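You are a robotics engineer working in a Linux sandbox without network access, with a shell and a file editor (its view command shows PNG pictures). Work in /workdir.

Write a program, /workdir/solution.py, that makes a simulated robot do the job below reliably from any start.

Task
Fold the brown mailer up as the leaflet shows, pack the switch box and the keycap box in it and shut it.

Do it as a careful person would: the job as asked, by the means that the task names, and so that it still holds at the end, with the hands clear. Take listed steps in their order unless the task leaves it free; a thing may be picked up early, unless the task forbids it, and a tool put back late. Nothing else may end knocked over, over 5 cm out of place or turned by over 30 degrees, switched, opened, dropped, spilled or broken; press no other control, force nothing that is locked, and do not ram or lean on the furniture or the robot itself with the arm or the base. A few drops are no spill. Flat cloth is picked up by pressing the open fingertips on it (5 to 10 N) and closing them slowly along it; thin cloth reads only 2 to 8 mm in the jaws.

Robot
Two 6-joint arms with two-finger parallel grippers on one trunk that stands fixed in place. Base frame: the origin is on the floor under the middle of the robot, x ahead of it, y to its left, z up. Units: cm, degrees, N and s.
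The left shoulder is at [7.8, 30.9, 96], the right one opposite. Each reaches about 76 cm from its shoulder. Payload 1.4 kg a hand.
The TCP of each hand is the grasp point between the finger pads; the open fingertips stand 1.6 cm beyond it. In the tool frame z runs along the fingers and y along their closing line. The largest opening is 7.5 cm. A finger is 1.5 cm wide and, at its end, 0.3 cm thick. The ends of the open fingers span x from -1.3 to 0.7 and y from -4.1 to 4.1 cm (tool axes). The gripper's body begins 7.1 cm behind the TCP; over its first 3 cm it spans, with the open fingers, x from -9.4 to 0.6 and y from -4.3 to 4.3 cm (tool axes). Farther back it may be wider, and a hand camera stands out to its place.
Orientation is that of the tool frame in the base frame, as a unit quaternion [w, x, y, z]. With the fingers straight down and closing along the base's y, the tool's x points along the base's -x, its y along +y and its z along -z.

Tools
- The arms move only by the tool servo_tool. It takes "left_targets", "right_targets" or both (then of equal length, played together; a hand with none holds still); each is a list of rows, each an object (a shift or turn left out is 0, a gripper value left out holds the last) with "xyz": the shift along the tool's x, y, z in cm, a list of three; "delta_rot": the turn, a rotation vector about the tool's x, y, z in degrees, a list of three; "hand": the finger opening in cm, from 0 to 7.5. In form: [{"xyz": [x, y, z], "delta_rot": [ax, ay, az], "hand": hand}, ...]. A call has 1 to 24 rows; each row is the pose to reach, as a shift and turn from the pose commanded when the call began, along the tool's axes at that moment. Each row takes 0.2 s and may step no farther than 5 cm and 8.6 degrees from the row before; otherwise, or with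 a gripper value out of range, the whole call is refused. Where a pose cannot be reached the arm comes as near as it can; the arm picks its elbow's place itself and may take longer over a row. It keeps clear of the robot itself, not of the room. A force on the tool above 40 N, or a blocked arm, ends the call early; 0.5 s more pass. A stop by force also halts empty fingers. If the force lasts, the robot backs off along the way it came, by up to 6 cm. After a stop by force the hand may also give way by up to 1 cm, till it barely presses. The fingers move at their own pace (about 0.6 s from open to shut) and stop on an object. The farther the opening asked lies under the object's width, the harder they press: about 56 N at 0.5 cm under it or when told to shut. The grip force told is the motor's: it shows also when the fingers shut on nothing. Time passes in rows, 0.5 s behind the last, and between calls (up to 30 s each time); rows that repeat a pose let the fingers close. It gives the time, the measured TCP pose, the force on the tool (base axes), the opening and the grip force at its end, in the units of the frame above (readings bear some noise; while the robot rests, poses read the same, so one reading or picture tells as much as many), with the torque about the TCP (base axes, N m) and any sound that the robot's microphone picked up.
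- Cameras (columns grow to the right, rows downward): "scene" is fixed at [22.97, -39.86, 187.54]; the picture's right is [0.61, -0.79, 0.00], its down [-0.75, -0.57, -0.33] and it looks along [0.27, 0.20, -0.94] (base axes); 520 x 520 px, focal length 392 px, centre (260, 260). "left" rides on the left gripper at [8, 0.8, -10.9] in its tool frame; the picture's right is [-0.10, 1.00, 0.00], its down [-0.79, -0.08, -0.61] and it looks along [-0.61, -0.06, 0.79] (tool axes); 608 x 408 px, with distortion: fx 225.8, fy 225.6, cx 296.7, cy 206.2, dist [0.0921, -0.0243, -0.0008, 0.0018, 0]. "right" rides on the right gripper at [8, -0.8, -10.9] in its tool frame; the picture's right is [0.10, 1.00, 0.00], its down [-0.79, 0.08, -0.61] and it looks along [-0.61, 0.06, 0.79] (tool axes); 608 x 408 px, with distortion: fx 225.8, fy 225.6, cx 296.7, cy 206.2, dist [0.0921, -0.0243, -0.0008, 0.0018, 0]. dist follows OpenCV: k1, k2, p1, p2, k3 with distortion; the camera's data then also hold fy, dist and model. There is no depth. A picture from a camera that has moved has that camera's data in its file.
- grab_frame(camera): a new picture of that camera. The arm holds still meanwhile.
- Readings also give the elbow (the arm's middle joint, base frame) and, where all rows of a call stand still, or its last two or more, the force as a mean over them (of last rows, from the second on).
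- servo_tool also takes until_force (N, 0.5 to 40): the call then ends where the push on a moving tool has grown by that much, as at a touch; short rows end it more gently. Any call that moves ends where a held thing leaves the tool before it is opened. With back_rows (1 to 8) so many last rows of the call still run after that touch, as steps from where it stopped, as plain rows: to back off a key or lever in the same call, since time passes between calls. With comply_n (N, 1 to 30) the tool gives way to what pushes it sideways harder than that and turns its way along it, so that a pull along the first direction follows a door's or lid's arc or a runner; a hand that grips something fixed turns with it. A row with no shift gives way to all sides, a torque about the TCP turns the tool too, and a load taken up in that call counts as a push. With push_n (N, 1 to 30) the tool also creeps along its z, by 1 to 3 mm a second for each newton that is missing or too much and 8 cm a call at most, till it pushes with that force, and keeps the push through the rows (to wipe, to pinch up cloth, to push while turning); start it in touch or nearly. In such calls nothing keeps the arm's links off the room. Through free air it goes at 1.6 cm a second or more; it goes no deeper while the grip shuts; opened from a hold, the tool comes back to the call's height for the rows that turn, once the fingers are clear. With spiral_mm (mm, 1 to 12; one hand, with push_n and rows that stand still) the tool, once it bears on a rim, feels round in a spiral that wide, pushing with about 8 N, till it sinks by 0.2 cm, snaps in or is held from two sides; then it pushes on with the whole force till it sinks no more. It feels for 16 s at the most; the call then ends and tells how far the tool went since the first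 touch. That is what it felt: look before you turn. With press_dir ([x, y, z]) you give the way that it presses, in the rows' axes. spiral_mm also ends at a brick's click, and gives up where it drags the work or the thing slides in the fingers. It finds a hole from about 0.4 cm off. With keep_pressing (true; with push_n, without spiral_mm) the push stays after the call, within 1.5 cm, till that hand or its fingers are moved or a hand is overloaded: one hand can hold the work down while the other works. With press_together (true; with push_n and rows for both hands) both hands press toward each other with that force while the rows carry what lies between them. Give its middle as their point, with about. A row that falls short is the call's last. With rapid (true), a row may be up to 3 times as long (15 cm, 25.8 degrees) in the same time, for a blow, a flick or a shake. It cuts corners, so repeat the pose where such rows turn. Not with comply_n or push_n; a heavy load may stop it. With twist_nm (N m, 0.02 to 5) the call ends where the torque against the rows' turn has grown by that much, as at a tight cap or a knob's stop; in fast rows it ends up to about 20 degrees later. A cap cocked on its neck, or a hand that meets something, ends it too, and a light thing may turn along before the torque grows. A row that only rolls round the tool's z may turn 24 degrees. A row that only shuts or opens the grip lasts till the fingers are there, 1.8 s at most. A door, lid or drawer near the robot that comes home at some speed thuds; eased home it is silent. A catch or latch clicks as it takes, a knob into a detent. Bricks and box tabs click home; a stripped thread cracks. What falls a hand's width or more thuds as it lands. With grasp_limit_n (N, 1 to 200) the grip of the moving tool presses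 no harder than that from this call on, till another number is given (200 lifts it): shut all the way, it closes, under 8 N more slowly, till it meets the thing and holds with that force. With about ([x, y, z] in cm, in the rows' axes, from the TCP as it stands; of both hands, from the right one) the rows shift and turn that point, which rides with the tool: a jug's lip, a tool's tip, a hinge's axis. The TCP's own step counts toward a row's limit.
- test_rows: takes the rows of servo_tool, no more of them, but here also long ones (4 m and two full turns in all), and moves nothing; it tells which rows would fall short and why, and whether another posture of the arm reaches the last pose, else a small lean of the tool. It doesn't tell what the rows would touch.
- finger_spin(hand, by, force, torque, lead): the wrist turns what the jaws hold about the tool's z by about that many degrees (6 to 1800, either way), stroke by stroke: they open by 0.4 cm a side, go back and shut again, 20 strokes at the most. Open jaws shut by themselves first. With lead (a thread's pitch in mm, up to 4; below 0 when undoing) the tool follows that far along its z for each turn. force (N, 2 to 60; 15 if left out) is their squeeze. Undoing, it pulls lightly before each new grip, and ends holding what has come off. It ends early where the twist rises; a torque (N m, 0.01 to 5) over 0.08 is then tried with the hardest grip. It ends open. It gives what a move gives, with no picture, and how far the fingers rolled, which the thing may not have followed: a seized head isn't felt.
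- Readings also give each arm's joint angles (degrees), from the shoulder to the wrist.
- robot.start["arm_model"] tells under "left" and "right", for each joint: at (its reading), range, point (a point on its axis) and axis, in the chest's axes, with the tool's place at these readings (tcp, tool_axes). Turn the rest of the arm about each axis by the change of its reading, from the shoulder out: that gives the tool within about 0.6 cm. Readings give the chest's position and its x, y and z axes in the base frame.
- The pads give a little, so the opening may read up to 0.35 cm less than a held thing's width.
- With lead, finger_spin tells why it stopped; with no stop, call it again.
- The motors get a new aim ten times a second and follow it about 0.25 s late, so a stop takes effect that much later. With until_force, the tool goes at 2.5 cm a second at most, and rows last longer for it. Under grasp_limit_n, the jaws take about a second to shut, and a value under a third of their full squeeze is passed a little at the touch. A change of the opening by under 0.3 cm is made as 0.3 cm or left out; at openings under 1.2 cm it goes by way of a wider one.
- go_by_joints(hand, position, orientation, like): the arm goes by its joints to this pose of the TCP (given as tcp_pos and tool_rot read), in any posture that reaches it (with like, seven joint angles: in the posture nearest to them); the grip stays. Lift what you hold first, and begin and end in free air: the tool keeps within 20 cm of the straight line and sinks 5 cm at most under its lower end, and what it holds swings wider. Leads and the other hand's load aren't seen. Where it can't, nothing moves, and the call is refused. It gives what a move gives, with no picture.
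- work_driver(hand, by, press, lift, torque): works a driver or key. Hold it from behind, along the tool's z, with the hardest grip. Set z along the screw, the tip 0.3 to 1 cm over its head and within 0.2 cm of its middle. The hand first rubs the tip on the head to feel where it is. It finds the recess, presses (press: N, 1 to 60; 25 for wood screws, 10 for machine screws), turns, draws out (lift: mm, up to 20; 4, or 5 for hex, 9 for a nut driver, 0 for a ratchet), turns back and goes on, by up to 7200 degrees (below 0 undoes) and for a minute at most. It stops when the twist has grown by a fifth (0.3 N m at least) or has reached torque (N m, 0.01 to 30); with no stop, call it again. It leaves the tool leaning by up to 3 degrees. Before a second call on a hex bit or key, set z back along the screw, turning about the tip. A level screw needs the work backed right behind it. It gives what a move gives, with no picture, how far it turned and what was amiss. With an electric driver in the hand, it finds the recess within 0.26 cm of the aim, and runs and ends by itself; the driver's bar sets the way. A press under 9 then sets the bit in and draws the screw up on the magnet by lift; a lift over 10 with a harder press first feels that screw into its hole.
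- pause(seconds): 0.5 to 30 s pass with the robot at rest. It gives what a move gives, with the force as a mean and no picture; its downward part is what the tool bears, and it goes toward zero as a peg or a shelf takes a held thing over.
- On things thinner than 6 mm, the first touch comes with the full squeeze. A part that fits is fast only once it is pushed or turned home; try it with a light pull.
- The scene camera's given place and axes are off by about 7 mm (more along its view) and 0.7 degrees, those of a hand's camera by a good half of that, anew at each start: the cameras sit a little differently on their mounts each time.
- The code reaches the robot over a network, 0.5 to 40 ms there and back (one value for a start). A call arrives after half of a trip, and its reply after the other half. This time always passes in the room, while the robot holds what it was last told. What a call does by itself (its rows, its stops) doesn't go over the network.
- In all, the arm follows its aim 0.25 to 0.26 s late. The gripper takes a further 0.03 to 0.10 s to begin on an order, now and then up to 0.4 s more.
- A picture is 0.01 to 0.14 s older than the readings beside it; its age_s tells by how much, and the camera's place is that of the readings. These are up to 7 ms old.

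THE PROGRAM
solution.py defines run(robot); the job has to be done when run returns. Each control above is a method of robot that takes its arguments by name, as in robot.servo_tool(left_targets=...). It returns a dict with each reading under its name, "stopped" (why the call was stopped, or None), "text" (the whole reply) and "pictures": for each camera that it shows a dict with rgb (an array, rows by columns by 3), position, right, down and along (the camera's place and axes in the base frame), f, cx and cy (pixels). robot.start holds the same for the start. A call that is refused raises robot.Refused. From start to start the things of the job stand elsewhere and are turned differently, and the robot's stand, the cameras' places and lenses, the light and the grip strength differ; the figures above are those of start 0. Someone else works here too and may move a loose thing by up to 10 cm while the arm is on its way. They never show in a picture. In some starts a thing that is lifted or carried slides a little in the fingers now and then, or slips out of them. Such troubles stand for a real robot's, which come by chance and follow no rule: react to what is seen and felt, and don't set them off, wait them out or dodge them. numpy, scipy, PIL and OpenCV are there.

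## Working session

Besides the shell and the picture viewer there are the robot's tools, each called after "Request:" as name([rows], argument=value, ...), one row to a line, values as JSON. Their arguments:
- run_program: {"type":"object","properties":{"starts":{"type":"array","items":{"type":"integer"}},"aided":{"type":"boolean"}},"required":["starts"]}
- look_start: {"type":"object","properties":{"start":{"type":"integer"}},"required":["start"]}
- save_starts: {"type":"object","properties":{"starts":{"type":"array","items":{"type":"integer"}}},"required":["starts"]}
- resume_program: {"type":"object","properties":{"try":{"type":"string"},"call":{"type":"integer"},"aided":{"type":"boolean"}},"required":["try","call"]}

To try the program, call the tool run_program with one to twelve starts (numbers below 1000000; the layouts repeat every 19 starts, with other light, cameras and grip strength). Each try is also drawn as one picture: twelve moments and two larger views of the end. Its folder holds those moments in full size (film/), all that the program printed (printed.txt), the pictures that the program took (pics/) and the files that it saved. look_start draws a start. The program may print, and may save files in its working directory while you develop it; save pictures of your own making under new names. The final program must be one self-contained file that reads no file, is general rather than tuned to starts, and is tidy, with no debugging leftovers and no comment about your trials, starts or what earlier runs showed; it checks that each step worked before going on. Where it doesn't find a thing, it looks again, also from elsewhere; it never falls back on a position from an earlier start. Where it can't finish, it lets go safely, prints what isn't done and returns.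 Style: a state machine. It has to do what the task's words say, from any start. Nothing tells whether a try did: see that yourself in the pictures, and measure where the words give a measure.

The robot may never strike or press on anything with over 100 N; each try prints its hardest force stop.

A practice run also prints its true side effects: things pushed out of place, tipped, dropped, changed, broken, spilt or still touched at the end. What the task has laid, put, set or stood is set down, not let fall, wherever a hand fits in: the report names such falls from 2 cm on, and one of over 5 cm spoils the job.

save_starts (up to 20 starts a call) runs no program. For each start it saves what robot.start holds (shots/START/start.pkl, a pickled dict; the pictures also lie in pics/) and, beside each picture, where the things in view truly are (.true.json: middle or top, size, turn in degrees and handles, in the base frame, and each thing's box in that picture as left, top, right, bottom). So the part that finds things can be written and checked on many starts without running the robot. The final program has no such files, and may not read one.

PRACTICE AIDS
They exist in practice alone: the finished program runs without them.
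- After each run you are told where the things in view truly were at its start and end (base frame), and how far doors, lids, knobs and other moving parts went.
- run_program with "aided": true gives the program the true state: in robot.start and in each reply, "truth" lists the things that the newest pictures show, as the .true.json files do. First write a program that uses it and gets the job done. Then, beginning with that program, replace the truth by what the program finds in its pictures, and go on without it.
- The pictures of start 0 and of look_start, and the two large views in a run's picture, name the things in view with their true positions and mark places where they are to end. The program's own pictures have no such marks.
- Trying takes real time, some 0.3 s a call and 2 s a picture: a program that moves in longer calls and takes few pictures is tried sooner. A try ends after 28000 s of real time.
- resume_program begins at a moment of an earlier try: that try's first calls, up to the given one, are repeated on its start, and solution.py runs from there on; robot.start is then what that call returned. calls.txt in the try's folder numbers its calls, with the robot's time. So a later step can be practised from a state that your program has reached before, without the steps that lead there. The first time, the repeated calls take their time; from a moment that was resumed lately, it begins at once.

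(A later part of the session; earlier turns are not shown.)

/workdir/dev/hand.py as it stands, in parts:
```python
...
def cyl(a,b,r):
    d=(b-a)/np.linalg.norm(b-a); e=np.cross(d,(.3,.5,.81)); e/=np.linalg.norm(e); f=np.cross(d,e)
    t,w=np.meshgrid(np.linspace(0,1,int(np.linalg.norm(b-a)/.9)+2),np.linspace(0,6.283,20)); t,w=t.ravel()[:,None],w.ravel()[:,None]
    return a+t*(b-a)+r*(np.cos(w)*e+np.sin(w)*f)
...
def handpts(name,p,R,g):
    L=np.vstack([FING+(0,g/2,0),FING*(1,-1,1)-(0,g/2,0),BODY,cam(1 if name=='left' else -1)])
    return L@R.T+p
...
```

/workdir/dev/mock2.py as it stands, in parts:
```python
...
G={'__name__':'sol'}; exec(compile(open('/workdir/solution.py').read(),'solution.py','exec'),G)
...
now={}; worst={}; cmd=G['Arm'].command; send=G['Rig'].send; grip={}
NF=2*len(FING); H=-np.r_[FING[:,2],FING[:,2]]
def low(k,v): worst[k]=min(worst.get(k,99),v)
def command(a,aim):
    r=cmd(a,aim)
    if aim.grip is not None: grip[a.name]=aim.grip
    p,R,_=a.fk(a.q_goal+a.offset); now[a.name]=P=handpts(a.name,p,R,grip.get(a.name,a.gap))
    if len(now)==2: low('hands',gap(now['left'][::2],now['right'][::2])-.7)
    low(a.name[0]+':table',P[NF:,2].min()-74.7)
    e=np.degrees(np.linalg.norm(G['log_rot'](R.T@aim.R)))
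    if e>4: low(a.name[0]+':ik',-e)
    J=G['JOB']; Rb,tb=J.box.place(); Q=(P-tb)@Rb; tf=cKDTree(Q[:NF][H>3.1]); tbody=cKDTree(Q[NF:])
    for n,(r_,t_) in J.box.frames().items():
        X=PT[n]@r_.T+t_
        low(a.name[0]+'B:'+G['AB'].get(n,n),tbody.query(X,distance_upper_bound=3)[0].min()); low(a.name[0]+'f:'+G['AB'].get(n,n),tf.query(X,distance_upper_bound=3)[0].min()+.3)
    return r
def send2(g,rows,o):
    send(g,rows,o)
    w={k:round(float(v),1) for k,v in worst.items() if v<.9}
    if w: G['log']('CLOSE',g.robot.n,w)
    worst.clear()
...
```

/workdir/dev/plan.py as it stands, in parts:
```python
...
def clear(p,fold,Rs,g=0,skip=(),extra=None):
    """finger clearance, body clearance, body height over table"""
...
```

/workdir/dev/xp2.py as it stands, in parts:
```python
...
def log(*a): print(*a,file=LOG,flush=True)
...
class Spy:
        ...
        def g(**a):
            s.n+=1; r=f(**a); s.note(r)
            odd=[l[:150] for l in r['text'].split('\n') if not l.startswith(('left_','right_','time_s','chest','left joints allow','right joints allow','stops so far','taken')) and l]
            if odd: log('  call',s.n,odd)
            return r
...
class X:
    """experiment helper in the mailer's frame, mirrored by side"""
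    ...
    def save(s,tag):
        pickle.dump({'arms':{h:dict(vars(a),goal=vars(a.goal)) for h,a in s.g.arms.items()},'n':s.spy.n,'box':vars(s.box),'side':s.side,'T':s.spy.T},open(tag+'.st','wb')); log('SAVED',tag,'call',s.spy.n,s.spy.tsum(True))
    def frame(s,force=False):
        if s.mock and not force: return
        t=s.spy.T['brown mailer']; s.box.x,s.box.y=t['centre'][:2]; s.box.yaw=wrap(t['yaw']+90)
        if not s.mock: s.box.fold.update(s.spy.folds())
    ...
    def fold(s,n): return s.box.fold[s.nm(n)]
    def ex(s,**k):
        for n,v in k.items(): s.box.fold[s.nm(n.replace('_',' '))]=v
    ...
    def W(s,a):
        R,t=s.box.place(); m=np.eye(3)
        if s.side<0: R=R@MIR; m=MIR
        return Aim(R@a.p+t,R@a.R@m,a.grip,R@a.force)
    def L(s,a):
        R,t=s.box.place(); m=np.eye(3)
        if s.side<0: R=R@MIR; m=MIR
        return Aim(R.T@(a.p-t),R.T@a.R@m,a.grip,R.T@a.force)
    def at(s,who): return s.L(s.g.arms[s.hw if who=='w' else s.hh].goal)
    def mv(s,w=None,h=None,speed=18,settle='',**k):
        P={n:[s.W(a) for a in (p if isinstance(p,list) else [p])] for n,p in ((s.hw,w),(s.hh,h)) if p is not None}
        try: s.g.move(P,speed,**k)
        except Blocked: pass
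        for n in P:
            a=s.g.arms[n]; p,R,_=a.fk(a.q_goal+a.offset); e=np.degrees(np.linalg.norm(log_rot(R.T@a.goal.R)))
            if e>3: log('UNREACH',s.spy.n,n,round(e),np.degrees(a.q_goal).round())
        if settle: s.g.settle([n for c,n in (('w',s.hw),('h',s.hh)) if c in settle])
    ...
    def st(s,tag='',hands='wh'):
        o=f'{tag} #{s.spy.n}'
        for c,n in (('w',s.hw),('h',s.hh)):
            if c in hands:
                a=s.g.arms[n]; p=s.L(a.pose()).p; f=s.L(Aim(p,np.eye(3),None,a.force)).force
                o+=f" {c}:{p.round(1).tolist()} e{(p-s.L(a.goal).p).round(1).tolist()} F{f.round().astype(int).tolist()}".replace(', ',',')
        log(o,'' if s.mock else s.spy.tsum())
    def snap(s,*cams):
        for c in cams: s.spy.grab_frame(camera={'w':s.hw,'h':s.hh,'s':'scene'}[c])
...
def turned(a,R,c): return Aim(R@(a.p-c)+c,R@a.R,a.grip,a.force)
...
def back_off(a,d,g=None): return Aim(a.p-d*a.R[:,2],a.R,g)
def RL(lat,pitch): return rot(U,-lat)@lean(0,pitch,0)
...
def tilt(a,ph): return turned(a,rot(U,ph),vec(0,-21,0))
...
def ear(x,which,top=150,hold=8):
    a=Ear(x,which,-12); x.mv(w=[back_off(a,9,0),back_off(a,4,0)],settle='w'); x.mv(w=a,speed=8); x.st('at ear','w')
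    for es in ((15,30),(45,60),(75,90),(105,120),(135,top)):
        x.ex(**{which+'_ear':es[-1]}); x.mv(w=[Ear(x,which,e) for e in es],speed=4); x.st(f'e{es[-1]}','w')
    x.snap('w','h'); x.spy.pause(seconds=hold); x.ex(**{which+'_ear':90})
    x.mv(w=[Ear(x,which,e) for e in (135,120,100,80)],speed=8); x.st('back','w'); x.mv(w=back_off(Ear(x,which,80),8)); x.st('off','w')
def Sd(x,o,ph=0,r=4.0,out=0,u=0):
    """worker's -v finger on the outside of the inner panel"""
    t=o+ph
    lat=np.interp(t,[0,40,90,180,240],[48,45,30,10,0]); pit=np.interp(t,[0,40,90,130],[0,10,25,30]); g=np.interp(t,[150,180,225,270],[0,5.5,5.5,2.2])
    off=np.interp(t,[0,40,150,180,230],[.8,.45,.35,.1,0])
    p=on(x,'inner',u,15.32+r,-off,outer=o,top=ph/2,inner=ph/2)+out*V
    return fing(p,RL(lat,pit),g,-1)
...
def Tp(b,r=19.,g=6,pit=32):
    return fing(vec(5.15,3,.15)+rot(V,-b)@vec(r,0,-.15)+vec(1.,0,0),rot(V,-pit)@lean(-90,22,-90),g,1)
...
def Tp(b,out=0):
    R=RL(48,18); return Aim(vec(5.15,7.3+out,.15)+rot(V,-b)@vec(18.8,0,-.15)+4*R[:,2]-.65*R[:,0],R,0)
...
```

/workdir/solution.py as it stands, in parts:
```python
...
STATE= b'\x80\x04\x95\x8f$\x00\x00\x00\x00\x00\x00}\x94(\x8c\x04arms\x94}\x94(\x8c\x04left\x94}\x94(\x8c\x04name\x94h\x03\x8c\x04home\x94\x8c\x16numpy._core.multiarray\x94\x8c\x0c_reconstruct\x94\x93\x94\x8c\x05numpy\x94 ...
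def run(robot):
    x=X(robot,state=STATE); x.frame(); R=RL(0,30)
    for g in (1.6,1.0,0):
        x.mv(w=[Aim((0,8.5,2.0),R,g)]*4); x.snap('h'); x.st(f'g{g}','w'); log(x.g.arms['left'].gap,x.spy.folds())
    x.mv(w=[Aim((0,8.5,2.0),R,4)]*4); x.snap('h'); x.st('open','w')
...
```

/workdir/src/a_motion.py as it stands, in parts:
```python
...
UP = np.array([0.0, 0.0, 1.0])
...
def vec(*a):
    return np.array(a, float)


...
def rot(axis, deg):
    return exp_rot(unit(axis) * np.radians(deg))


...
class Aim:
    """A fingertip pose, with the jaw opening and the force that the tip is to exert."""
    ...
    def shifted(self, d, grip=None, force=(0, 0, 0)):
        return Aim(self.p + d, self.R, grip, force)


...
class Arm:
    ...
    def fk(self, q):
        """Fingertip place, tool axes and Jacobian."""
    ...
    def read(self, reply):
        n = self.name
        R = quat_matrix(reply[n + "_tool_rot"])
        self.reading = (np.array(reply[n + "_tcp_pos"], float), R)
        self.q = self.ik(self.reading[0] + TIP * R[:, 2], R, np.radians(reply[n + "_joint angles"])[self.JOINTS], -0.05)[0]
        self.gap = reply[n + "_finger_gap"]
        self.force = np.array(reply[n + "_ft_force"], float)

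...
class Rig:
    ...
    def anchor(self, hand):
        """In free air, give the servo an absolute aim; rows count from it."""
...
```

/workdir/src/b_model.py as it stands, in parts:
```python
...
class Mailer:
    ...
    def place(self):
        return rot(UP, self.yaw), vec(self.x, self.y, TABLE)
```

```bash
cd /workdir && python3 - <<'EOF'
s=open('dev/mock2.py').read()
s=s.replace("now[a.name]=P=handpts(a.name,p,R,grip.get(a.name,a.gap))","now[a.name]=P=np.vstack([handpts(a.name,p,R,grip.get(a.name,a.gap)),wrist(a,p,R)])")
s=s.replace("def low(","""def wrist(a,p,R):
    J=a.fk(a.q_goal+a.offset)[2]; ax=J[3:,4]; ax=ax*np.sign(ax@np.cross(R[:,2],J[3:,3]))*SG; W=p+R@np.array([-4.4,0,-18.03])
    if np.cross(J[3:,3],ax)@R[:,2]==0: pass
    if ax[:2]@(W[:2]-a.points[0][:2])+30*ax[2]<0: ax=-ax
    return cyl(W+3*ax,W+8.8*ax,3)
SG=1
def low(""",1)
s=s.replace("    J=G['JOB']; Rb,tb=J.box.place(); Q=(P-tb)@Rb; tf=cKDTree(Q[:NF][H>3.1]); tbody=cKDTree(Q[NF:])","""    J=G['JOB']; Rb,tb=J.box.place()
    for nm,P in now.items(): check(nm,(P-tb)@Rb,J)
    return r
def check(nm,Q,J):
    tf=cKDTree(Q[:NF][H>3.1]); tbody=cKDTree(Q[NF:])""")
s=s.replace("low(a.name[0]+'B:'","low(nm[0]+'B:'").replace("low(a.name[0]+'f:'","low(nm[0]+'f:'").replace("[0].min()+.3)\n    return r","[0].min()+.3)")
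open('dev/mock2.py','w').write(s)
EOF
cat > dev/f7.py <<'EOF'
def run(robot):
    x=X(robot,state=STATE); x.ex(back=66,lid=8,front=88,back_ear=80,front_ear=80); x.frame(); R=RL(0,38)
    a=Aim((1.6,8.9,2.0),R,3.5)
    x.mv(w=[Aim((-2,9,11),R,3.5),a.shifted(5.5*UP,3.5)],settle='w'); x.mv(w=a,speed=8); x.snap('w'); x.st('at')
    a=Aim((1.6,8.55,2.0),R,0); x.mv(w=[a]*7,grasp_limit_n=6); x.snap('w'); x.st('light'); log(x.g.arms['left'].gap,x.g.reply['left_grip_force'])
    for z,f in ((1.2,0),(.8,-3),(.8,-6),(.8,-9)):
        x.mv(w=[Aim((1.3,8.55,z),R,0,(0,0,f))],speed=2); x.snap('h'); x.st(f'z{z} {f}'); x.ex(back=90)
    x.mv(w=[Aim((1.3,8.55,.8),R,0,(0,0,-4))]*4,grasp_limit_n=200); x.snap('w','h'); x.st('firm'); log(x.g.arms['left'].gap,x.g.reply['left_grip_force']); x.save('g')
    x.mv(h=[P(88,3,-4.5)]*3+[P(88,3,-4.5).shifted(8*UP)]); x.snap('h'); x.st('let go'); x.save('h')
EOF
dev/mk f7 runs/033_start18/f.st
```

```text
at #168|CLOSE 169 {lf:fe+: 0.5}|light #170|0.0 0|CLOSE 171 {lf:fe+: 0.4, lf:be+: 0.8}|z1.2 0 #172|CLOSE 173 {lB:L: 0.2, lf:L: 0.4, lf:fe+: 0.4, lf:be+: 0.6, lB:w+: 0.2, lf:w+: 0.4}|z0.8 -3 #174|CLOSE 175 {lB:L: 0.3, lf:L: 0.4, lf:fe+: 0.4, lf:be+: 0.6, lB:w+: 0.3, lf:w+: 0.4}|z0.8 -6 #176|CLOSE 177 {lB:L: 0.3, lf:L: 0.4, lf:fe+: 0.4, lf:be+: 0.6, lB:w+: 0.3, lf:w+: 0.4}|z0.8 -9 #178|CLOSE 179 {lB:L: 0.3, lf:L: 0.4, lf:fe+: 0.4, lf:be+: 0.6, lB:w+: 0.3, lf:w+: 0.4}|firm #181|0.0 0|SAVED g call 181 M45.3,-0.2,0.2 -1 B=66 be+=79 F=88 fe+=80 L=8|CLOSE 182 {hands: 0.7, lB:L: 0.3, lf:L: 0.4, lf:fe+: 0.4, lf:be+: 0.6, lB:w+: 0.3, lf:w+: 0.4, rB:T: 0.4}|let go #183|SAVED h call 183 M45.3,-0.2,0.2 -1 B=66 be+=79 F=88 fe+=80 L=8|
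```

Request:
resume_program(try="033_start18", call=162, aided=true)

```text
start 18: the program ran to its end; ended at 592 s after 20 calls; force stops 0; side effects: mailer left back ear is still touched; mailer left front ear is still touched; picture: runs/039_start18/film.png
truly, at the start (base frame, cm): brown mailer middle [46.7, -5.1, 74.1], turned -65.0 degrees; switch box middle [43.2, 23.0, 74.8], turned 169.0 degrees; brown mailer inside top [47.1, -4.9, 74.3], turned -65.0 degrees; keycap box middle [44.4, -28.8, 74.8], turned -149.0 degrees; screen spray middle [44.0, 45.6, 79.5], turned -90.0 degrees; air blower middle [43.5, 52.3, 79.8], turned -90.0 degrees; red lens brush middle [43.0, 58.8, 78.8], turned -90.0 degrees; putty pot middle [52.5, 48.3, 76.9], turned -90.0 degrees; folded teal t-shirt middle [56.4, -52.6, 76.9], turned -89.0 degrees; lens fluid bottle middle [53.0, 55.3, 77.4], turned -90.0 degrees; folded black t-shirt middle [58.1, -52.1, 74.9], turned -91.0 degrees; cleaning caddy middle [53.3, 52.8, 75.2], turned -90.0 degrees; brown mailer left inner wall middle [39.2, 11.3, 74.1], turned to -0.0 degrees (shut 90.0, open 0.0); brown mailer left wall top middle [40.5, 8.5, 74.1], turned to -0.0 degrees (shut 90.0, open 0.0); brown mailer right front ear middle [44.1, -18.2, 74.1], turned to -0.0 degrees (shut 90.0, open 0.0)
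truly, at the end (base frame, cm): brown mailer middle [45.3, -0.2, 74.1], turned -91.0 degrees; switch box middle [38.1, 25.3, 74.8], turned 146.0 degrees; brown mailer inside top [45.7, -0.2, 74.3], turned -91.0 degrees; keycap box middle [43.8, -29.1, 74.8], turned -144.0 degrees; brown mailer left back ear middle [49.6, 8.2, 77.5], turned to 90.2 degrees (shut 90.0, open 0.0); brown mailer left front ear middle [42.4, 8.8, 77.0], turned to 79.7 degrees (shut 90.0, open 0.0); brown mailer left outer wall middle [45.5, 11.6, 74.1], turned to 0.0 degrees (shut 90.0, open 0.0); brown mailer left wall top middle [45.6, 14.8, 74.2], turned to 0.1 degrees (shut 90.0, open 0.0); brown mailer back wall middle [51.5, -0.3, 76.9], turned to 68.1 degrees (shut 90.0, open 0.0); brown mailer left inner wall middle [45.7, 18.0, 74.2], turned to -0.0 degrees (shut 90.0, open 0.0); brown mailer left lid wing middle [54.0, 9.5, 84.4], turned to 0.3 degrees (shut 90.0, open 0.0); brown mailer front wall middle [40.0, -0.1, 77.0], turned to 87.7 degrees (shut 90.0, open 0.0); brown mailer right front ear middle [39.8, -10.8, 76.9], turned to -0.9 degrees (shut 90.0, open 0.0); brown mailer lid middle [53.8, -0.3, 84.4], turned to 8.0 degrees (shut 90.0, open 0.0); brown mailer right outer wall middle [45.1, -11.9, 74.2], turned to 0.8 degrees (shut 90.0, open 0.0); brown mailer right lid wing middle [53.6, -10.1, 84.4], turned to 0.9 degrees (shut 90.0, open 0.0)
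truly, parts that move: brown mailer left inner wall turns from 90 (shut) to 0 (open) degrees: -0 at the start, -0 to -0 on the way, -0 at the end; brown mailer left wall top turns from 90 (shut) to 0 (open) degrees: -0 at the start, -0 to 0.1 on the way, 0.1 at the end; brown mailer right front ear turns from 90 (shut) to 0 (open) degrees: -0 at the start, -1 to -0 on the way, -0.9 at the end; brown mailer front wall turns from 90 (shut) to 0 (open) degrees: 87.9 at the start, 87.7 to 87.9 on the way, 87.7 at the end; brown mailer right outer wall turns from 90 (shut) to 0 (open) degrees: 0.8 at the start, 0.8 to 0.8 on the way, 0.8 at the end; brown mailer left front ear turns from 90 (shut) to 0 (open) degrees: 79.5 at the start, 79.3 to 79.7 on the way, 79.7 at the end; brown mailer right wall top turns from 90 (shut) to 0 (open) degrees: -0.2 at the start, -0.2 to -0.2 on the way, -0.2 at the end; brown mailer left outer wall turns from 90 (shut) to 0 (open) degrees: -0.1 at the start, -0.1 to 0 on the way, 0 at the end
```

```bash
cd /workdir && dev/see 9 3 60 .7 | cut -c1-260
```

```text
at #167 w:[1.8,9.0,2.2] e[0.2,0.1,0.2] F[-1,1,3] h:[-5.4,-4.4,2.4] e[0.0,0.0,0.1] F[-2,0,2] M45.3,-0.1,0.2 -1 B=67 be+=79 F=88 fe+=80 L=8
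light #169 w:[1.7,8.8,2.2] e[0.1,0.2,0.2] F[-1,1,0] h:[-5.4,-4.4,2.4] e[0.0,0.0,0.1] F[-1,0,2] M45.3,-0.1,0.2 -1 be+=88
0.4 0.1
z1.2 0 #171 w:[1.7,8.6,2.0] e[0.4,0.1,0.8] F[-1,1,6] h:[-5.4,-4.4,2.4] e[0.0,0.0,0.1] F[-1,-1,1] M45.3,-0.2,0.2 -1 be+=90
z0.8 -3 #173 w:[1.6,8.6,1.9] e[0.3,0.1,1.1] F[-3,2,9] h:[-5.4,-4.4,2.4] e[0.0,0.0,0.1] F[0,-1,2] M45.3,-0.2,0.1 -1
z0.8 -6 #175 w:[1.6,8.6,1.9] e[0.3,0.1,1.1] F[-2,2,13] h:[-5.4,-4.4,2.4] e[0.0,0.0,0.0] F[0,0,1] M45.3,-0.2,0.1 -1
z0.8 -9 #177 w:[1.6,8.7,1.8] e[0.3,0.2,1.0] F[-1,1,14] h:[-5.4,-4.4,2.4] e[0.0,0.0,0.0] F[0,-1,2] M45.3,-0.2,0.1 -1
firm #180 w:[1.6,8.6,1.9] e[0.3,0.0,1.1] F[-3,3,13] h:[-5.4,-4.4,2.4] e[0.0,0.0,0.0] F[-1,-2,2] M45.3,-0.2,0.1 -1
0.2 58.7
SAVED g call 180 M45.3,-0.2,0.1 -1 B=68 be+=90 F=88 fe+=80 L=8
let go #182 w:[1.6,8.6,1.9] e[0.3,0.0,1.1] F[-3,3,13] h:[-5.2,-4.6,10.6] e[0.0,-0.1,0.3] F[3,2,-3] M45.3,-0.2,0.1 -1
SAVED h call 182 M45.3,-0.2,0.1 -1 B=68 be+=90 F=88 fe+=80 L=8
```

```bash
cd /workdir && cat > dev/f7.py <<'EOF'
def run(robot):
    x=X(robot,state=STATE); x.ex(back=66,lid=8,front=88,back_ear=80,front_ear=80); x.frame(); L=x.g.arms['left']
    def gr(): log('   gap',L.gap,x.g.reply['left_grip_force'])
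    B=x.fold('back'); c=vec(5.15,0,.15)
    def Pb(b,g,v=8.6): return turned(Aim((2.3,v,2.),RL(0,18),g),rot(V,90-b),c)
    a=Pb(B,3.5,8.9)
    x.mv(w=[back_off(a,9,3.5),back_off(a,6,3.5)],settle='w'); x.mv(w=a,speed=8); x.snap('w'); x.st('at')
    x.mv(w=[Pb(B,0)]*4); x.ex(back=90,lid=3); x.mv(w=[Pb((B+96)/2,0),Pb(96,0)],speed=3); x.snap('w'); x.st('pulled'); gr(); x.ex(back=82)
    R=RL(0,36); a=Aim((.9,8.7,1.7),R,3)
    x.mv(w=[Pb(96,3)]*3+[a],settle='w'); x.snap('w'); x.st('both'); x.save('g0')
    a=Aim((.9,8.55,1.7),R,0); x.mv(w=[a]*16,grasp_limit_n=5); x.snap('w'); x.st('light'); gr()
    for z,f in ((1.0,0),(.7,-3),(.7,-6),(.7,-9)):
        x.mv(w=[Aim((.9,8.55,z),R,0,(0,0,f))],speed=2); x.snap('w'); x.st(f'z{z} {f}'); x.ex(back=90); gr()
    x.mv(w=[Aim((.9,8.55,.8),R,0,(0,0,-4))]*4,grasp_limit_n=200); x.snap('w','h'); x.st('firm'); gr(); x.save('g')
    x.mv(h=[P(88,3,-4.5)]*3+[back_off(P(88,3,-4.5),8)]); x.snap('h'); x.st('let go'); x.save('h')
EOF
dev/mk f7 runs/033_start18/f.st | tr '|' '\n' | grep -v gap | tr '\n' '|'
```

```text
CLOSE 163 {lf:L: 0.5, lB:T: 0.1, lf:T: 0.4, lf:w+: 0.7, l:ik: -12.1}|UNREACH 163 left 8 [23. 72. 21. 84. 85. 18.]|CLOSE 164 {l:ik: -8.5, lf:L: 0.5, lB:T: 0.1, lf:T: 0.5, lf:w+: 0.7}|CLOSE 165 {l:ik: -8.5, lf:L: 0.5, lB:T: 0.1, lf:T: 0.5, lf:w+: 0.7}|CLOSE 166 {l:ik: -8.5, lf:L: 0.5, lB:T: 0.1, lf:T: 0.5, lf:w+: 0.7}|CLOSE 167 {l:ik: -6.6, lB:L: 0.0, lf:L: 0.3, lB:T: 0.1, lf:T: 0.5, lB:w+: 0.0, lf:w+: 0.4}|at #168|CLOSE 169 {lB:L: 0.1, lf:L: 0.4, lB:T: 0.1, lf:be+: 0.5, lB:w+: 0.0, lf:w+: 0.4}|CLOSE 170 {lf:B: 0.5, lB:L: 0.1, lf:L: 0.4, lB:T: 0.0, lf:be+: 0.5, lB:w+: 0.1, lf:w+: 0.3}|pulled #171|CLOSE 172 {lB:L: 0.1, lf:L: 0.4, lB:T: 0.1, lB:w+: 0.1, lf:w+: 0.5}|both #176|SAVED g0 call 176 M45.3,-0.2,0.2 -1 B=66 be+=79 F=88 fe+=80 L=8|CLOSE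 177 {lf:fe+: 0.4}|light #178|CLOSE 179 {lf:fe+: 0.4, lf:be+: 0.8}|z1.0 0 #180|CLOSE 181 {lB:L: 0.8, lf:L: 0.9, lf:fe+: 0.4, lf:be+: 0.5, lB:w+: 0.8, lf:w+: 0.9}|z0.7 -3 #182|CLOSE 183 {lB:L: 0.8, lf:L: 0.9, lf:fe+: 0.4, lf:be+: 0.5, lB:w+: 0.8, lf:w+: 0.9}|z0.7 -6 #184|CLOSE 185 {lB:L: 0.8, lf:L: 0.9, lf:fe+: 0.4, lf:be+: 0.5, lB:w+: 0.8, lf:w+: 0.9}|z0.7 -9 #186|CLOSE 187 {lB:L: 0.8, lf:L: 0.9, lf:fe+: 0.4, lf:be+: 0.6, lB:w+: 0.8, lf:w+: 0.9}|firm #189|SAVED g call 189 M45.3,-0.2,0.2 -1 B=66 be+=79 F=88 fe+=80 L=8|CLOSE 190 {lB:L: 0.8, lf:fe+: 0.4, lf:be+: 0.6, lB:w+: 0.8, lf:w+: 0.9}|let go #191|SAVED h call 191 M45.3,-0.2,0.2 -1 B=66 be+=79 F=88 fe+=80 L=8|||
```

Request:
resume_program(try="033_start18", call=162, aided=true)

```text
start 18: the program ran to its end; ended at 600 s after 27 calls; force stops 0; side effects: mailer left front ear is still touched; mailer left back ear is still touched; picture: runs/040_start18/film.png
truly, at the start (base frame, cm): brown mailer middle [46.7, -5.1, 74.1], turned -65.0 degrees; switch box middle [43.2, 23.0, 74.8], turned 169.0 degrees; brown mailer inside top [47.1, -4.9, 74.3], turned -65.0 degrees; keycap box middle [44.4, -28.8, 74.8], turned -149.0 degrees; screen spray middle [44.0, 45.6, 79.5], turned -90.0 degrees; air blower middle [43.5, 52.3, 79.8], turned -90.0 degrees; red lens brush middle [43.0, 58.8, 78.8], turned -90.0 degrees; putty pot middle [52.5, 48.3, 76.9], turned -90.0 degrees; folded teal t-shirt middle [56.4, -52.6, 76.9], turned -89.0 degrees; lens fluid bottle middle [53.0, 55.3, 77.4], turned -90.0 degrees; folded black t-shirt middle [58.1, -52.1, 74.9], turned -91.0 degrees; cleaning caddy middle [53.3, 52.8, 75.2], turned -90.0 degrees; brown mailer left inner wall middle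 [39.2, 11.3, 74.1], turned to -0.0 degrees (shut 90.0, open 0.0); brown mailer left wall top middle [40.5, 8.5, 74.1], turned to -0.0 degrees (shut 90.0, open 0.0); brown mailer right front ear middle [44.1, -18.2, 74.1], turned to -0.0 degrees (shut 90.0, open 0.0)
truly, at the end (base frame, cm): brown mailer middle [45.3, -0.1, 74.1], turned -91.0 degrees; switch box middle [38.1, 25.3, 74.8], turned 146.0 degrees; brown mailer inside top [45.7, -0.1, 74.3], turned -91.0 degrees; keycap box middle [43.8, -29.1, 74.8], turned -144.0 degrees; brown mailer left front ear middle [42.4, 8.4, 77.0], turned to 91.2 degrees (shut 90.0, open 0.0); brown mailer left back ear middle [49.3, 8.3, 77.5], turned to 91.1 degrees (shut 90.0, open 0.0); brown mailer left outer wall middle [45.5, 11.7, 74.2], turned to 0.0 degrees (shut 90.0, open 0.0); brown mailer left wall top middle [45.6, 14.9, 74.2], turned to 0.1 degrees (shut 90.0, open 0.0); brown mailer right front ear middle [39.8, -10.7, 76.9], turned to -0.9 degrees (shut 90.0, open 0.0); brown mailer front wall middle [40.0, 0.0, 77.0], turned to 87.6 degrees (shut 90.0, open 0.0); brown mailer left inner wall middle [45.6, 18.1, 74.2], turned to -0.0 degrees (shut 90.0, open 0.0); brown mailer back wall middle [51.3, -0.2, 76.9], turned to 72.7 degrees (shut 90.0, open 0.0); brown mailer left lid wing middle [53.4, 9.6, 84.6], turned to -0.9 degrees (shut 90.0, open 0.0); brown mailer right outer wall middle [45.1, -11.8, 74.2], turned to 0.8 degrees (shut 90.0, open 0.0); brown mailer right wall top middle [45.0, -15.1, 74.2], turned to -0.2 degrees (shut 90.0, open 0.0); brown mailer right lid wing middle [53.0, -10.0, 84.6], turned to 0.9 degrees (shut 90.0, open 0.0)
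truly, parts that move: brown mailer left inner wall turns from 90 (shut) to 0 (open) degrees: -0 at the start, -0 to -0 on the way, -0 at the end; brown mailer left wall top turns from 90 (shut) to 0 (open) degrees: -0 at the start, -0 to 0.1 on the way, 0.1 at the end; brown mailer right front ear turns from 90 (shut) to 0 (open) degrees: -0 at the start, -1 to -0 on the way, -0.9 at the end; brown mailer front wall turns from 90 (shut) to 0 (open) degrees: 87.9 at the start, 87.6 to 89.1 on the way, 87.6 at the end; brown mailer right outer wall turns from 90 (shut) to 0 (open) degrees: 0.8 at the start, 0.8 to 0.8 on the way, 0.8 at the end; brown mailer left front ear turns from 90 (shut) to 0 (open) degrees: 79.5 at the start, 79.4 to 91.2 on the way, 91.2 at the end; brown mailer right wall top turns from 90 (shut) to 0 (open) degrees: -0.2 at the start, -0.2 to -0.2 on the way, -0.2 at the end; brown mailer left outer wall turns from 90 (shut) to 0 (open) degrees: -0.1 at the start, -0.1 to 0.1 on the way, 0 at the end
```

```bash
cd /workdir && dev/see 11 4 60 .7 | cut -c1-260
```

```text
UNREACH 163 left 8 [23. 72. 21. 84. 85. 19.]
at #168 w:[2.7,9.1,2.3] e[-0.6,0.2,-0.7] F[-3,2,1] h:[-5.5,-4.4,2.4] e[-0.0,0.0,0.1] F[-1,-2,1] M45.2,-0.1,0.2 -1 B=44 be+=79 F=88 fe+=80 L=5
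pulled #171 w:[1.9,8.7,1.5] e[-0.3,0.1,-0.2] F[7,-3,0] h:[-5.5,-4.3,2.4] e[-0.0,0.1,0.1] F[-1,-2,1] M45.2,0.0,0.3 -1 t1 B=71 be+=90
   gap 0.2 59.0
both #174 w:[0.8,8.7,1.7] e[-0.1,-0.0,-0.0] F[4,-3,-2] h:[-5.5,-4.3,2.4] e[-0.0,0.1,0.1] F[0,-1,2] M45.2,0.0,0.2 -1 be+=79
SAVED g0 call 174 M45.2,0.0,0.2 -1 B=70 be+=79 F=88 fe+=79 L=6
light #176 w:[0.7,8.7,1.7] e[-0.2,0.2,-0.0] F[-2,3,0] h:[-5.5,-4.3,2.4] e[-0.0,0.1,0.1] F[-1,-1,2] M45.2,0.0,0.2 -1 be+=90 fe+=90
   gap 0.23 33.1
z1.0 0 #178 w:[0.8,8.7,1.5] e[-0.1,0.1,0.5] F[-2,2,6] h:[-5.4,-4.3,2.4] e[0.0,0.1,0.1] F[0,-1,0] M45.3,-0.1,0.1 -1
   gap 0.23 33.5
z0.7 -3 #180 w:[0.7,8.7,1.4] e[-0.2,0.1,0.7] F[-5,2,10] h:[-5.4,-4.3,2.4] e[0.0,0.1,0.1] F[0,-1,1] M45.3,-0.1,0.2 -1
   gap 0.23 33.0
z0.7 -6 #182 w:[0.7,8.7,1.3] e[-0.2,0.1,0.6] F[-3,0,14] h:[-5.4,-4.3,2.4] e[0.0,0.1,0.1] F[0,0,1] M45.3,-0.1,0.2 -1
   gap 0.23 33.4
z0.7 -9 #184 w:[0.6,8.8,1.1] e[-0.3,0.3,0.4] F[-6,4,17] h:[-5.4,-4.3,2.4] e[0.0,0.1,0.1] F[0,-1,1] M45.3,-0.1,0.1 -1 B=72
   gap 0.23 33.3
firm #187 w:[0.7,8.8,1.3] e[-0.2,0.2,0.5] F[1,-1,6] h:[-5.4,-4.3,2.4] e[0.0,0.1,0.1] F[-1,-2,4] M45.3,-0.1,0.1 -1
   gap 0.23 33.4
SAVED g call 187 M45.3,-0.1,0.1 -1 B=73 be+=91 F=88 fe+=91 L=6
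let go #189 w:[0.7,8.8,1.3] e[-0.2,0.3,0.5] F[1,-1,5] h:[-5.6,-8.1,9.6] e[-0.2,-0.2,-0.0] F[-2,0,-3] M45.3,-0.1,0.1 -1
SAVED h call 189 M45.3,-0.1,0.1 -1 B=73 be+=91 F=88 fe+=91 L=6
```

View /workdir/tmp/a.png

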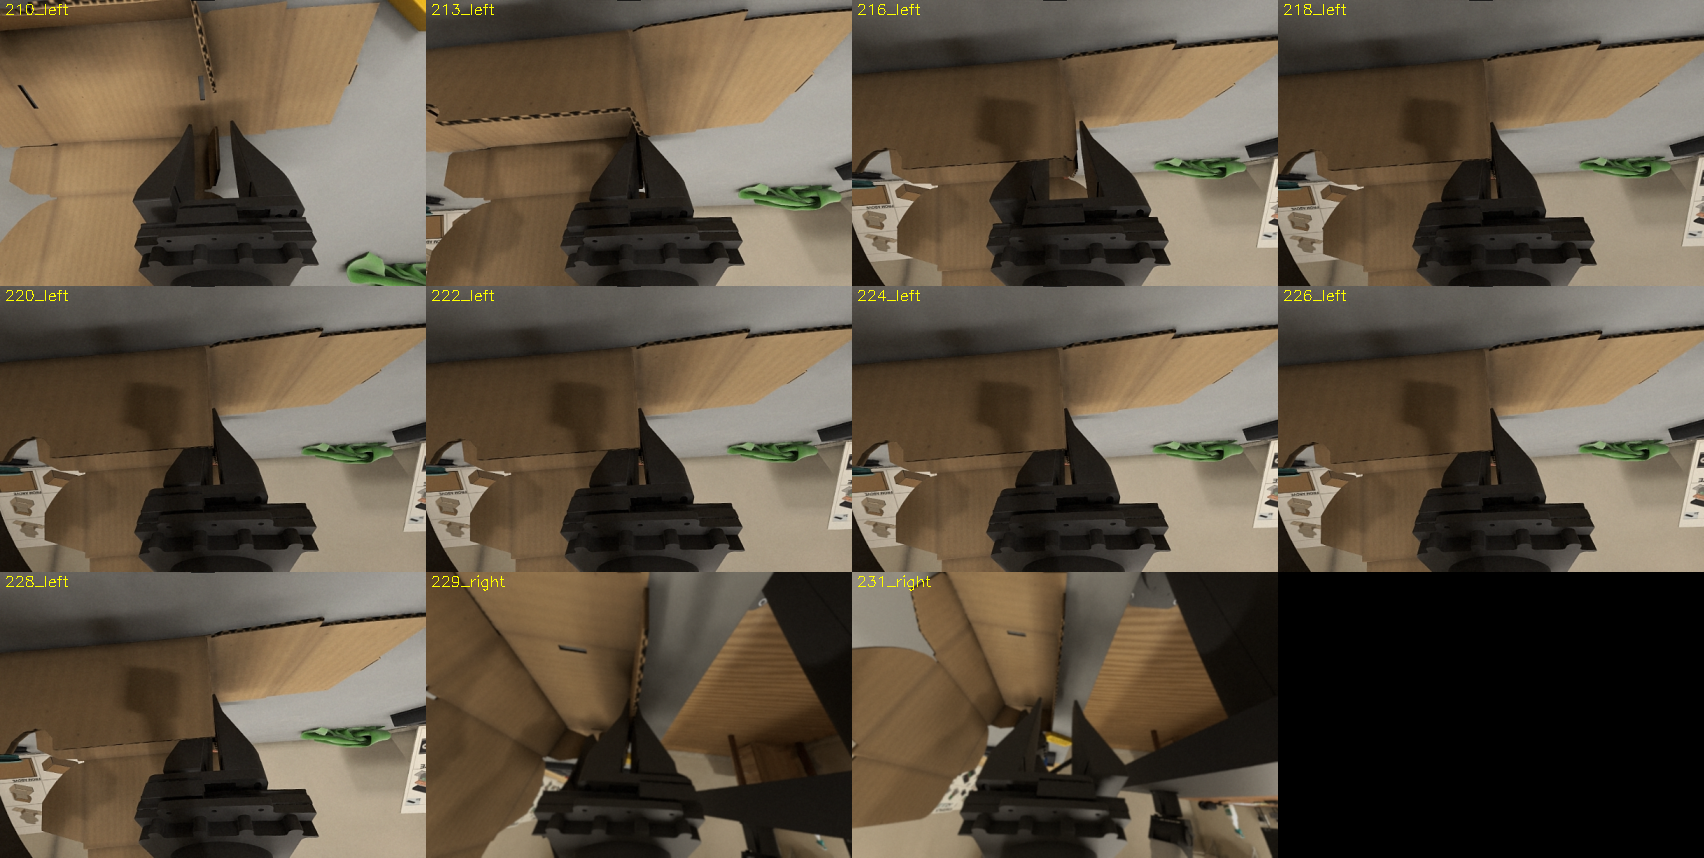

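```bash
cd /workdir && cat >> dev/xp2.py <<'EOF'
def Cl(g,z=.45,f=0): return Aim((.7,-8.55,z),RL(0,36),g,(0,0,-f))
def side_wall(x,PH,ph=6):
    x.mv(h=tilt(PH,ph),speed=5,settle='h'); x.st('tilted','h')
    a=Aim((0,23.5,1.3),RL(48,5),0)
    x.mv(w=[Aim((0,26,14),RL(48,5),0),a.shifted(2*UP)],settle='w'); x.mv(w=[a,a.shifted(-4.3*V)],speed=4); x.snap('w'); x.st('under')
    x.mv(h=PH,speed=4,settle='h'); x.st('lowered'); x.frame()
    for os in ((15,30,45),(60,75,90)):
        x.ex(outer=os[-1]); x.mv(w=[Sd(x,o) for o in os],speed=5); x.st(f'o{os[-1]}','w')
    x.save('i')
    for ps in ((20,40,60),(75,90),(105,120),(135,150),(165,180)):
        x.ex(top=ps[-1]/2,inner=ps[-1]/2); x.mv(w=[Sd(x,90,p) for p in ps],speed=4); x.snap('h'); x.st(f'p{ps[-1]}','w')
    R=RL(0,32); x.mv(w=[Aim((0,8.5,2.0),R,0)]*5); x.snap('h'); x.st('squeezed','w'); log(x.g.arms[x.hw].gap)
    x.mv(w=[Aim((0,8.5,2.4),R,4)]*4); x.snap('h'); x.st('open','w'); x.save('j')
EOF
cat > dev/f8.py <<'EOF'
def run(robot):
    x=X(robot,state=STATE); x.ex(back=66,lid=8,front=88,back_ear=80,front_ear=80); x.frame(); x.side=-1
    a=Cl(3.5,1.8).shifted(-.4*V,3.5)
    x.mv(h=[back_off(a,9,3.5),back_off(a,6,3.5)],settle='h'); x.mv(h=a,speed=8); x.mv(h=[Cl(2.5).shifted(-.3*V,2.5),Cl(2.5,f=6).shifted(-.3*V,2.5,(0,0,-6))],speed=2); x.st('straddle')
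    w=x.at('w'); x.mv(w=[w.shifted(0*UP,3)]*3+[back_off(w,8,3),Aim((-2,17,18),RL(40,20),0)]); x.st('let go'); x.g.anchor('right')
    B=x.fold('back')+.7*x.fold('lid')
    x.mv(w=[Tp(B-8,out=7)],settle='w'); x.mv(w=[Tp(B-8),Tp(85),Tp(100)],speed=6); x.snap('w'); x.st('pushed back'); x.ex(back=90)
    x.mv(h=[Cl(0,f=4)]*5); x.snap('h'); x.st('clamped'); log(x.g.arms['left'].gap,x.g.reply['left_grip_force'])
    x.mv(w=[Tp(84),Tp(84,out=7),Aim((2,22,14),RL(48,10),0)],speed=10); x.st('off'); x.frame(); x.save('g')
    ear(x,'back',165,.5); x.frame(); ear(x,'front',165,.5); x.frame(); x.save('h')
    side_wall(x,Cl(0,f=3),8)
EOF
dev/mk f8 runs/033_start18/f.st | sed -E 's/, r?l?[fB]:[fb]e\+: 0\.[0-9]//g; s/SAVED[^|]*//g'
```

```text
CLOSE 168 {lB:fe+: 0.8}|straddle #168|CLOSE 169 {lB:fe+: 0.8}|let go #169|CLOSE 170 {lB:fe+: 0.8}|CLOSE 171 {lB:fe+: 0.8}|CLOSE 172 {lB:fe+: 0.8}|CLOSE 173 {lB:fe+: 0.8}|CLOSE 174 {lB:fe+: 0.8, rf:T: 0.4}|pushed back #175|CLOSE 176 {lB:L: 0.5, lf:L: 0.6, lB:w+: 0.5, lf:w+: 0.6, rf:T: 0.4}|clamped #177|0.0 0|CLOSE 178 {lB:L: 0.5, lf:L: 0.6, lB:w+: 0.5, lf:w+: 0.6, rf:T: 0.9}|off #178||CLOSE 179 {lB:L: 0.5, lf:L: 0.6, lB:w+: 0.5, lf:w+: 0.6}|CLOSE 180 {lB:L: 0.5, lf:L: 0.6, lB:w+: 0.5, lf:w+: 0.6}|CLOSE 181 {lB:L: 0.5, lf:L: 0.6, lB:w+: 0.5, lf:w+: 0.6}|CLOSE 182 {lB:L: 0.5, lf:L: 0.6, lB:w+: 0.5, lf:w+: 0.6}|CLOSE 183 {lB:L: 0.5, lf:L: 0.6, lB:w+: 0.5, lf:w+: 0.6}|at ear #183|CLOSE 184 {lB:L: 0.5, lf:L: 0.6, lB:w+: 0.5, lf:w+: 0.6}|e30 #184|CLOSE 185 {lB:L: 0.5, lf:L: 0.6, lB:w+: 0.5, lf:w+: 0.6}|e60 #185|CLOSE 186 {lB:L: 0.5, lf:L: 0.6, lB:w+: 0.5, lf:w+: 0.6, rB:w-: 0.8}|e90 #186|CLOSE 187 {lB:L: 0.5, lf:L: 0.6, lB:w+: 0.5, lf:w+: 0.6, rB:w-: 0.3, rf:w-: 0.4}|e120 #187|CLOSE 188 {lB:L: 0.5, lf:L: 0.6, lB:w+: 0.5, lf:w+: 0.6, rB:L: 0.1, rf:L: 0.4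, rB:T: 0.1, rf:T: 0.9, rB:w-: 0.3, rf:w-: 0.4}|e165 #188|CLOSE 192 {lB:L: 0.5, lf:L: 0.6, lB:w+: 0.5, lf:w+: 0.6, rB:L: 0.4, rf:L: 0.5, rB:T: 0.4, rB:w-: 0.4, rf:w-: 0.4}|back #192|CLOSE 193 {lB:L: 0.5, lf:L: 0.6, lB:w+: 0.5, lf:w+: 0.6}|off #193|CLOSE 194 {lB:L: 0.5, lf:L: 0.6, lB:w+: 0.5, lf:w+: 0.6}|CLOSE 195 {lB:L: 0.5, lf:L: 0.6, lB:w+: 0.5, lf:w+: 0.6}|CLOSE 196 {lB:L: 0.5, lf:L: 0.6, lB:w+: 0.5, lf:w+: 0.6}|CLOSE 197 {lB:L: 0.5, lf:L: 0.6, lB:w+: 0.5, lf:w+: 0.6}|CLOSE 198 {lB:L: 0.5, lf:L: 0.6, lB:w+: 0.5, lf:w+: 0.6}|at ear #198|CLOSE 199 {lB:L: 0.5, lf:L: 0.6, lB:w+: 0.5, lf:w+: 0.6}|e30 #199|CLOSE 200 {lB:L: 0.5, lf:L: 0.6, lB:w+: 0.5, lf:w+: 0.6}|e60 #200|CLOSE 201 {lB:L: 0.5, lf:L: 0.6, lB:w+: 0.5, lf:w+: 0.6}|e90 #201|CLOSE 202 {lB:L: 0.5, lf:L: 0.6, lB:w+: 0.5, lf:w+: 0.6, rf:fe-: 0.6, rB:w-: 0.6}|e120 #202|CLOSE 203 {lB:L: 0.5, lf:L: 0.6, lB:w+: 0.5, lf:w+: 0.6, rf:F: 0.4, rB:L: 0.5, rf:fe-: 0.3, rB:w-: 0.4, r
```

```bash
cd /workdir && python3 - <<'EOF'
s=open('dev/mock2.py').read()
s=s.replace("w={k:round(float(v),1) for k,v in worst.items() if v<.9}","w={k:round(float(v),1) for k,v in worst.items() if v<.9}; old=dict(prev); prev.clear(); prev.update(w); w={k:v for k,v in w.items() if v<old.get(k,9)-.25}")
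s=s.replace("SG=1","SG=1; prev={}")
open('dev/mock2.py','w').write(s)
EOF
sed -i 's/ | tr -d "'"'"'"/ | grep -v SAVED | tr -d "'"'"'"/' dev/mk; cat dev/mk | tail -1
cat > dev/f8.py <<'EOF'
def run(robot):
    x=X(robot,state=STATE); x.ex(back=66,lid=8,front=88,back_ear=80,front_ear=80); x.frame(); x.side=-1
    a=Cl(3.5,1.8).shifted(-.4*V,3.5)
    x.mv(h=[back_off(a,9,3.5),back_off(a,6,3.5)],settle='h'); x.mv(h=a,speed=8); x.mv(h=[Cl(2.5).shifted(-.3*V,2.5),Cl(2.5).shifted(-.3*V,2.5,(0,0,-3))],speed=2); x.mv(h=[Cl(0,f=4)]*4); x.st('clamp')
    w=x.at('w'); x.mv(w=[w.shifted(0*UP,3)]*3+[back_off(w,8,3),Aim((-2,17,18),RL(40,20),0)]); x.st('let go'); x.g.anchor('right'); x.frame()
    ear(x,'back',152,.5); x.frame(); ear(x,'front',155,.5); x.frame(); x.save('g')
    B=x.fold('back')+.7*x.fold('lid')
    x.mv(w=[Aim((-2,17,18),RL(40,20),0),Tp(B-8,out=7)],settle='w'); x.mv(w=Tp(B-8),h=[Cl(1.6,f=6)]*5,speed=6); x.mv(w=[Tp(85),Tp(100)],speed=6); x.snap('w'); x.st('pushed back'); x.ex(back=90)
    x.mv(h=[Cl(0,f=4)]*5); x.snap('h'); x.st('clamped'); log(x.g.arms['left'].gap,x.g.reply['left_grip_force'])
    x.mv(w=[Tp(84),Tp(84,out=7),Aim((2,22,14),RL(48,10),0)],speed=10); x.st('off'); x.frame(); x.save('h')
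    side_wall(x,Cl(0,f=3),8)
EOF
dev/mk f8 runs/033_start18/f.st
```

```text
cat dev/$1.py >> solution.py;  python3 dev/mock2.py 18 && sed -E 's/ [wh]:\[.*//' tmp/mock/log.txt | grep -v SAVED | tr -d "'" | tr '\n' '|' | cut -c1-3000; echo
CLOSE 168 {lB:fe+: 0.8}|CLOSE 169 {lf:fe+: 0.4}|clamp #169|let go #170|at ear #175|e30 #176|e60 #177|e90 #178|e120 #179|e152 #180|CLOSE 184 {rf:be-: 0.9}|back #184|off #185|at ear #190|e30 #191|e60 #192|e90 #193|CLOSE 194 {rf:fe-: 0.6}|e120 #194|CLOSE 195 {rf:F: 0.6}|e155 #195|back #199|off #200|CLOSE 206 {rf:T: 0.4}|pushed back #207|CLOSE 208 {lB:L: 0.5, lf:L: 0.6, lf:be+: 0.6, lB:w+: 0.5, lf:w+: 0.6}|clamped #209|0.0 0|off #210|CLOSE 211 {lB:L: 0.2, lB:T: 0.6, lB:w+: 0.2}|tilted #213|under #219|CLOSE 220 {lB:fe+: 0.8, lf:be+: 0.6}|lowered #223|o45 #224|o90 #225|CLOSE 226 {rB:T: 0.1, rf:T: 0.4}|p60 #227|p90 #229|CLOSE 230 {rB:L: 0.1, rf:L: 0.4, rB:w-: 0.5, rf:w-: 0.7}|p120 #231|CLOSE 232 {rB:w-: 0.2, rf:w-: 0.4}|p150 #233|CLOSE 234 {rf:fe-: 0.8, rf:t-: 0.5, rf:i-: 0.5}|p180 #235|CLOSE 236 {rf:fe-: 0.4, rf:o-: 0.4}|squeezed #237|0.0|open #239|
```

```bash
cd /workdir && sed -i 's/def Sd(x,o,ph=0,r=4.0,out=0,u=0):/def Sd(x,o,ph=0,r=4.0,out=0,u=-.7):/; s/pit=np.interp(t,\[0,40,90,130\],\[0,10,25,30\])/pit=np.interp(t,[0,40,90,130],[5,12,30,38])/; s/R=RL(0,32); x.mv(w=\[Aim((0,8.5,2.0),R,0)\]\*5)/R=RL(0,38); x.mv(w=[Aim((-.7,8.5,2.0),R,0)]*5)/; s/Aim((0,8.5,2.4),R,4)/Aim((-.7,8.5,2.4),R,4)/' dev/xp2.py && dev/mk f8 runs/033_start18/f.st | cut -c560-
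```

```text
4|o90 #225|p60 #227|p90 #229|p120 #231|p150 #233|CLOSE 234 {rf:fe-: 0.8, rf:t-: 0.5, rf:i-: 0.5}|p180 #235|CLOSE 236 {rf:fe-: 0.3, rf:o-: 0.4}|squeezed #237|0.0|open #239|
```

Request:
resume_program(try="033_start18", call=162, aided=true)

```text
start 18: the program ran to its end; ended at 655 s after 63 calls; force stops 0; side effects: mailer is still touched; mailer left front ear is still touched; mailer left back ear is still touched; mailer right inner is still touched; picture: runs/041_start18/film.png
truly, at the start (base frame, cm): brown mailer middle [46.7, -5.1, 74.1], turned -65.0 degrees; switch box middle [43.2, 23.0, 74.8], turned 169.0 degrees; brown mailer inside top [47.1, -4.9, 74.3], turned -65.0 degrees; keycap box middle [44.4, -28.8, 74.8], turned -149.0 degrees; screen spray middle [44.0, 45.6, 79.5], turned -90.0 degrees; air blower middle [43.5, 52.3, 79.8], turned -90.0 degrees; red lens brush middle [43.0, 58.8, 78.8], turned -90.0 degrees; putty pot middle [52.5, 48.3, 76.9], turned -90.0 degrees; folded teal t-shirt middle [56.4, -52.6, 76.9], turned -89.0 degrees; lens fluid bottle middle [53.0, 55.3, 77.4], turned -90.0 degrees; folded black t-shirt middle [58.1, -52.1, 74.9], turned -91.0 degrees; cleaning caddy middle [53.3, 52.8, 75.2], turned -90.0 degrees; brown mailer left inner wall middle [39.2, 11.3, 74.1], turned to -0.0 degrees (shut 90.0, open 0.0); brown mailer left wall top middle [40.5, 8.5, 74.1], turned to -0.0 degrees (shut 90.0, open 0.0); brown mailer right front ear middle [44.1, -18.2, 74.1], turned to -0.0 degrees (shut 90.0, open 0.0)
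truly, at the end (base frame, cm): brown mailer middle [45.0, 0.3, 74.1], turned -96.0 degrees; switch box middle [38.0, 25.3, 74.8], turned 146.0 degrees; keycap box middle [43.8, -29.1, 74.8], turned -144.0 degrees; brown mailer right wall top middle [44.0, -8.4, 80.0], turned to 81.1 degrees (shut 90.0, open 0.0); brown mailer right inner wall middle [44.2, -6.2, 78.0], turned to 60.1 degrees (shut 90.0, open 0.0); brown mailer right outer wall middle [44.0, -8.6, 77.1], turned to 87.3 degrees (shut 90.0, open 0.0); brown mailer left front ear middle [42.7, 9.0, 77.1], turned to 93.4 degrees (shut 90.0, open 0.0); brown mailer left back ear middle [48.9, 8.3, 77.0], turned to 92.8 degrees (shut 90.0, open 0.0); brown mailer right front ear middle [40.8, -7.8, 77.1], turned to 89.0 degrees (shut 90.0, open 0.0); brown mailer left outer wall middle [46.3, 12.0, 74.2], turned to 0.9 degrees (shut 90.0, open 0.0); brown mailer left wall top middle [46.7, 15.2, 74.3], turned to 0.8 degrees (shut 90.0, open 0.0); brown mailer right lid wing middle [48.7, -10.0, 84.9], turned to 0.9 degrees (shut 90.0, open 0.0); brown mailer back wall middle [50.2, -0.3, 77.1], turned to 87.1 degrees (shut 90.0, open 0.0); brown mailer front wall middle [39.6, 1.0, 77.0], turned to 84.2 degrees (shut 90.0, open 0.0); brown mailer left inner wall middle [47.0, 18.4, 74.4], turned to 0.6 degrees (shut 90.0, open 0.0); brown mailer left lid wing middle [51.0, 9.5, 84.9], turned to 0.3 degrees (shut 90.0, open 0.0)
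truly, parts that move: brown mailer left inner wall turns from 90 (shut) to 0 (open) degrees: -0 at the start, -0 to 0.6 on the way, 0.6 at the end; brown mailer left wall top turns from 90 (shut) to 0 (open) degrees: -0 at the start, -0 to 0.8 on the way, 0.8 at the end; brown mailer right front ear turns from 90 (shut) to 0 (open) degrees: -0 at the start, -1 to 133.9 on the way, 89 at the end; brown mailer front wall turns from 90 (shut) to 0 (open) degrees: 87.9 at the start, 84.1 to 87.9 on the way, 84.2 at the end; brown mailer right outer wall turns from 90 (shut) to 0 (open) degrees: 0.8 at the start, 0.2 to 90.4 on the way, 87.3 at the end; brown mailer left front ear turns from 90 (shut) to 0 (open) degrees: 79.5 at the start, 79.4 to 93.5 on the way, 93.4 at the end; brown mailer right wall top turns from 90 (shut) to 0 (open) degrees: -0.2 at the start, -0.2 to 93.3 on the way, 81.1 at the end; brown mailer left outer wall turns from 90 (shut) to 0 (open) degrees: -0.1 at the start, -0.2 to 5.9 on the way, 0.9 at the end
```

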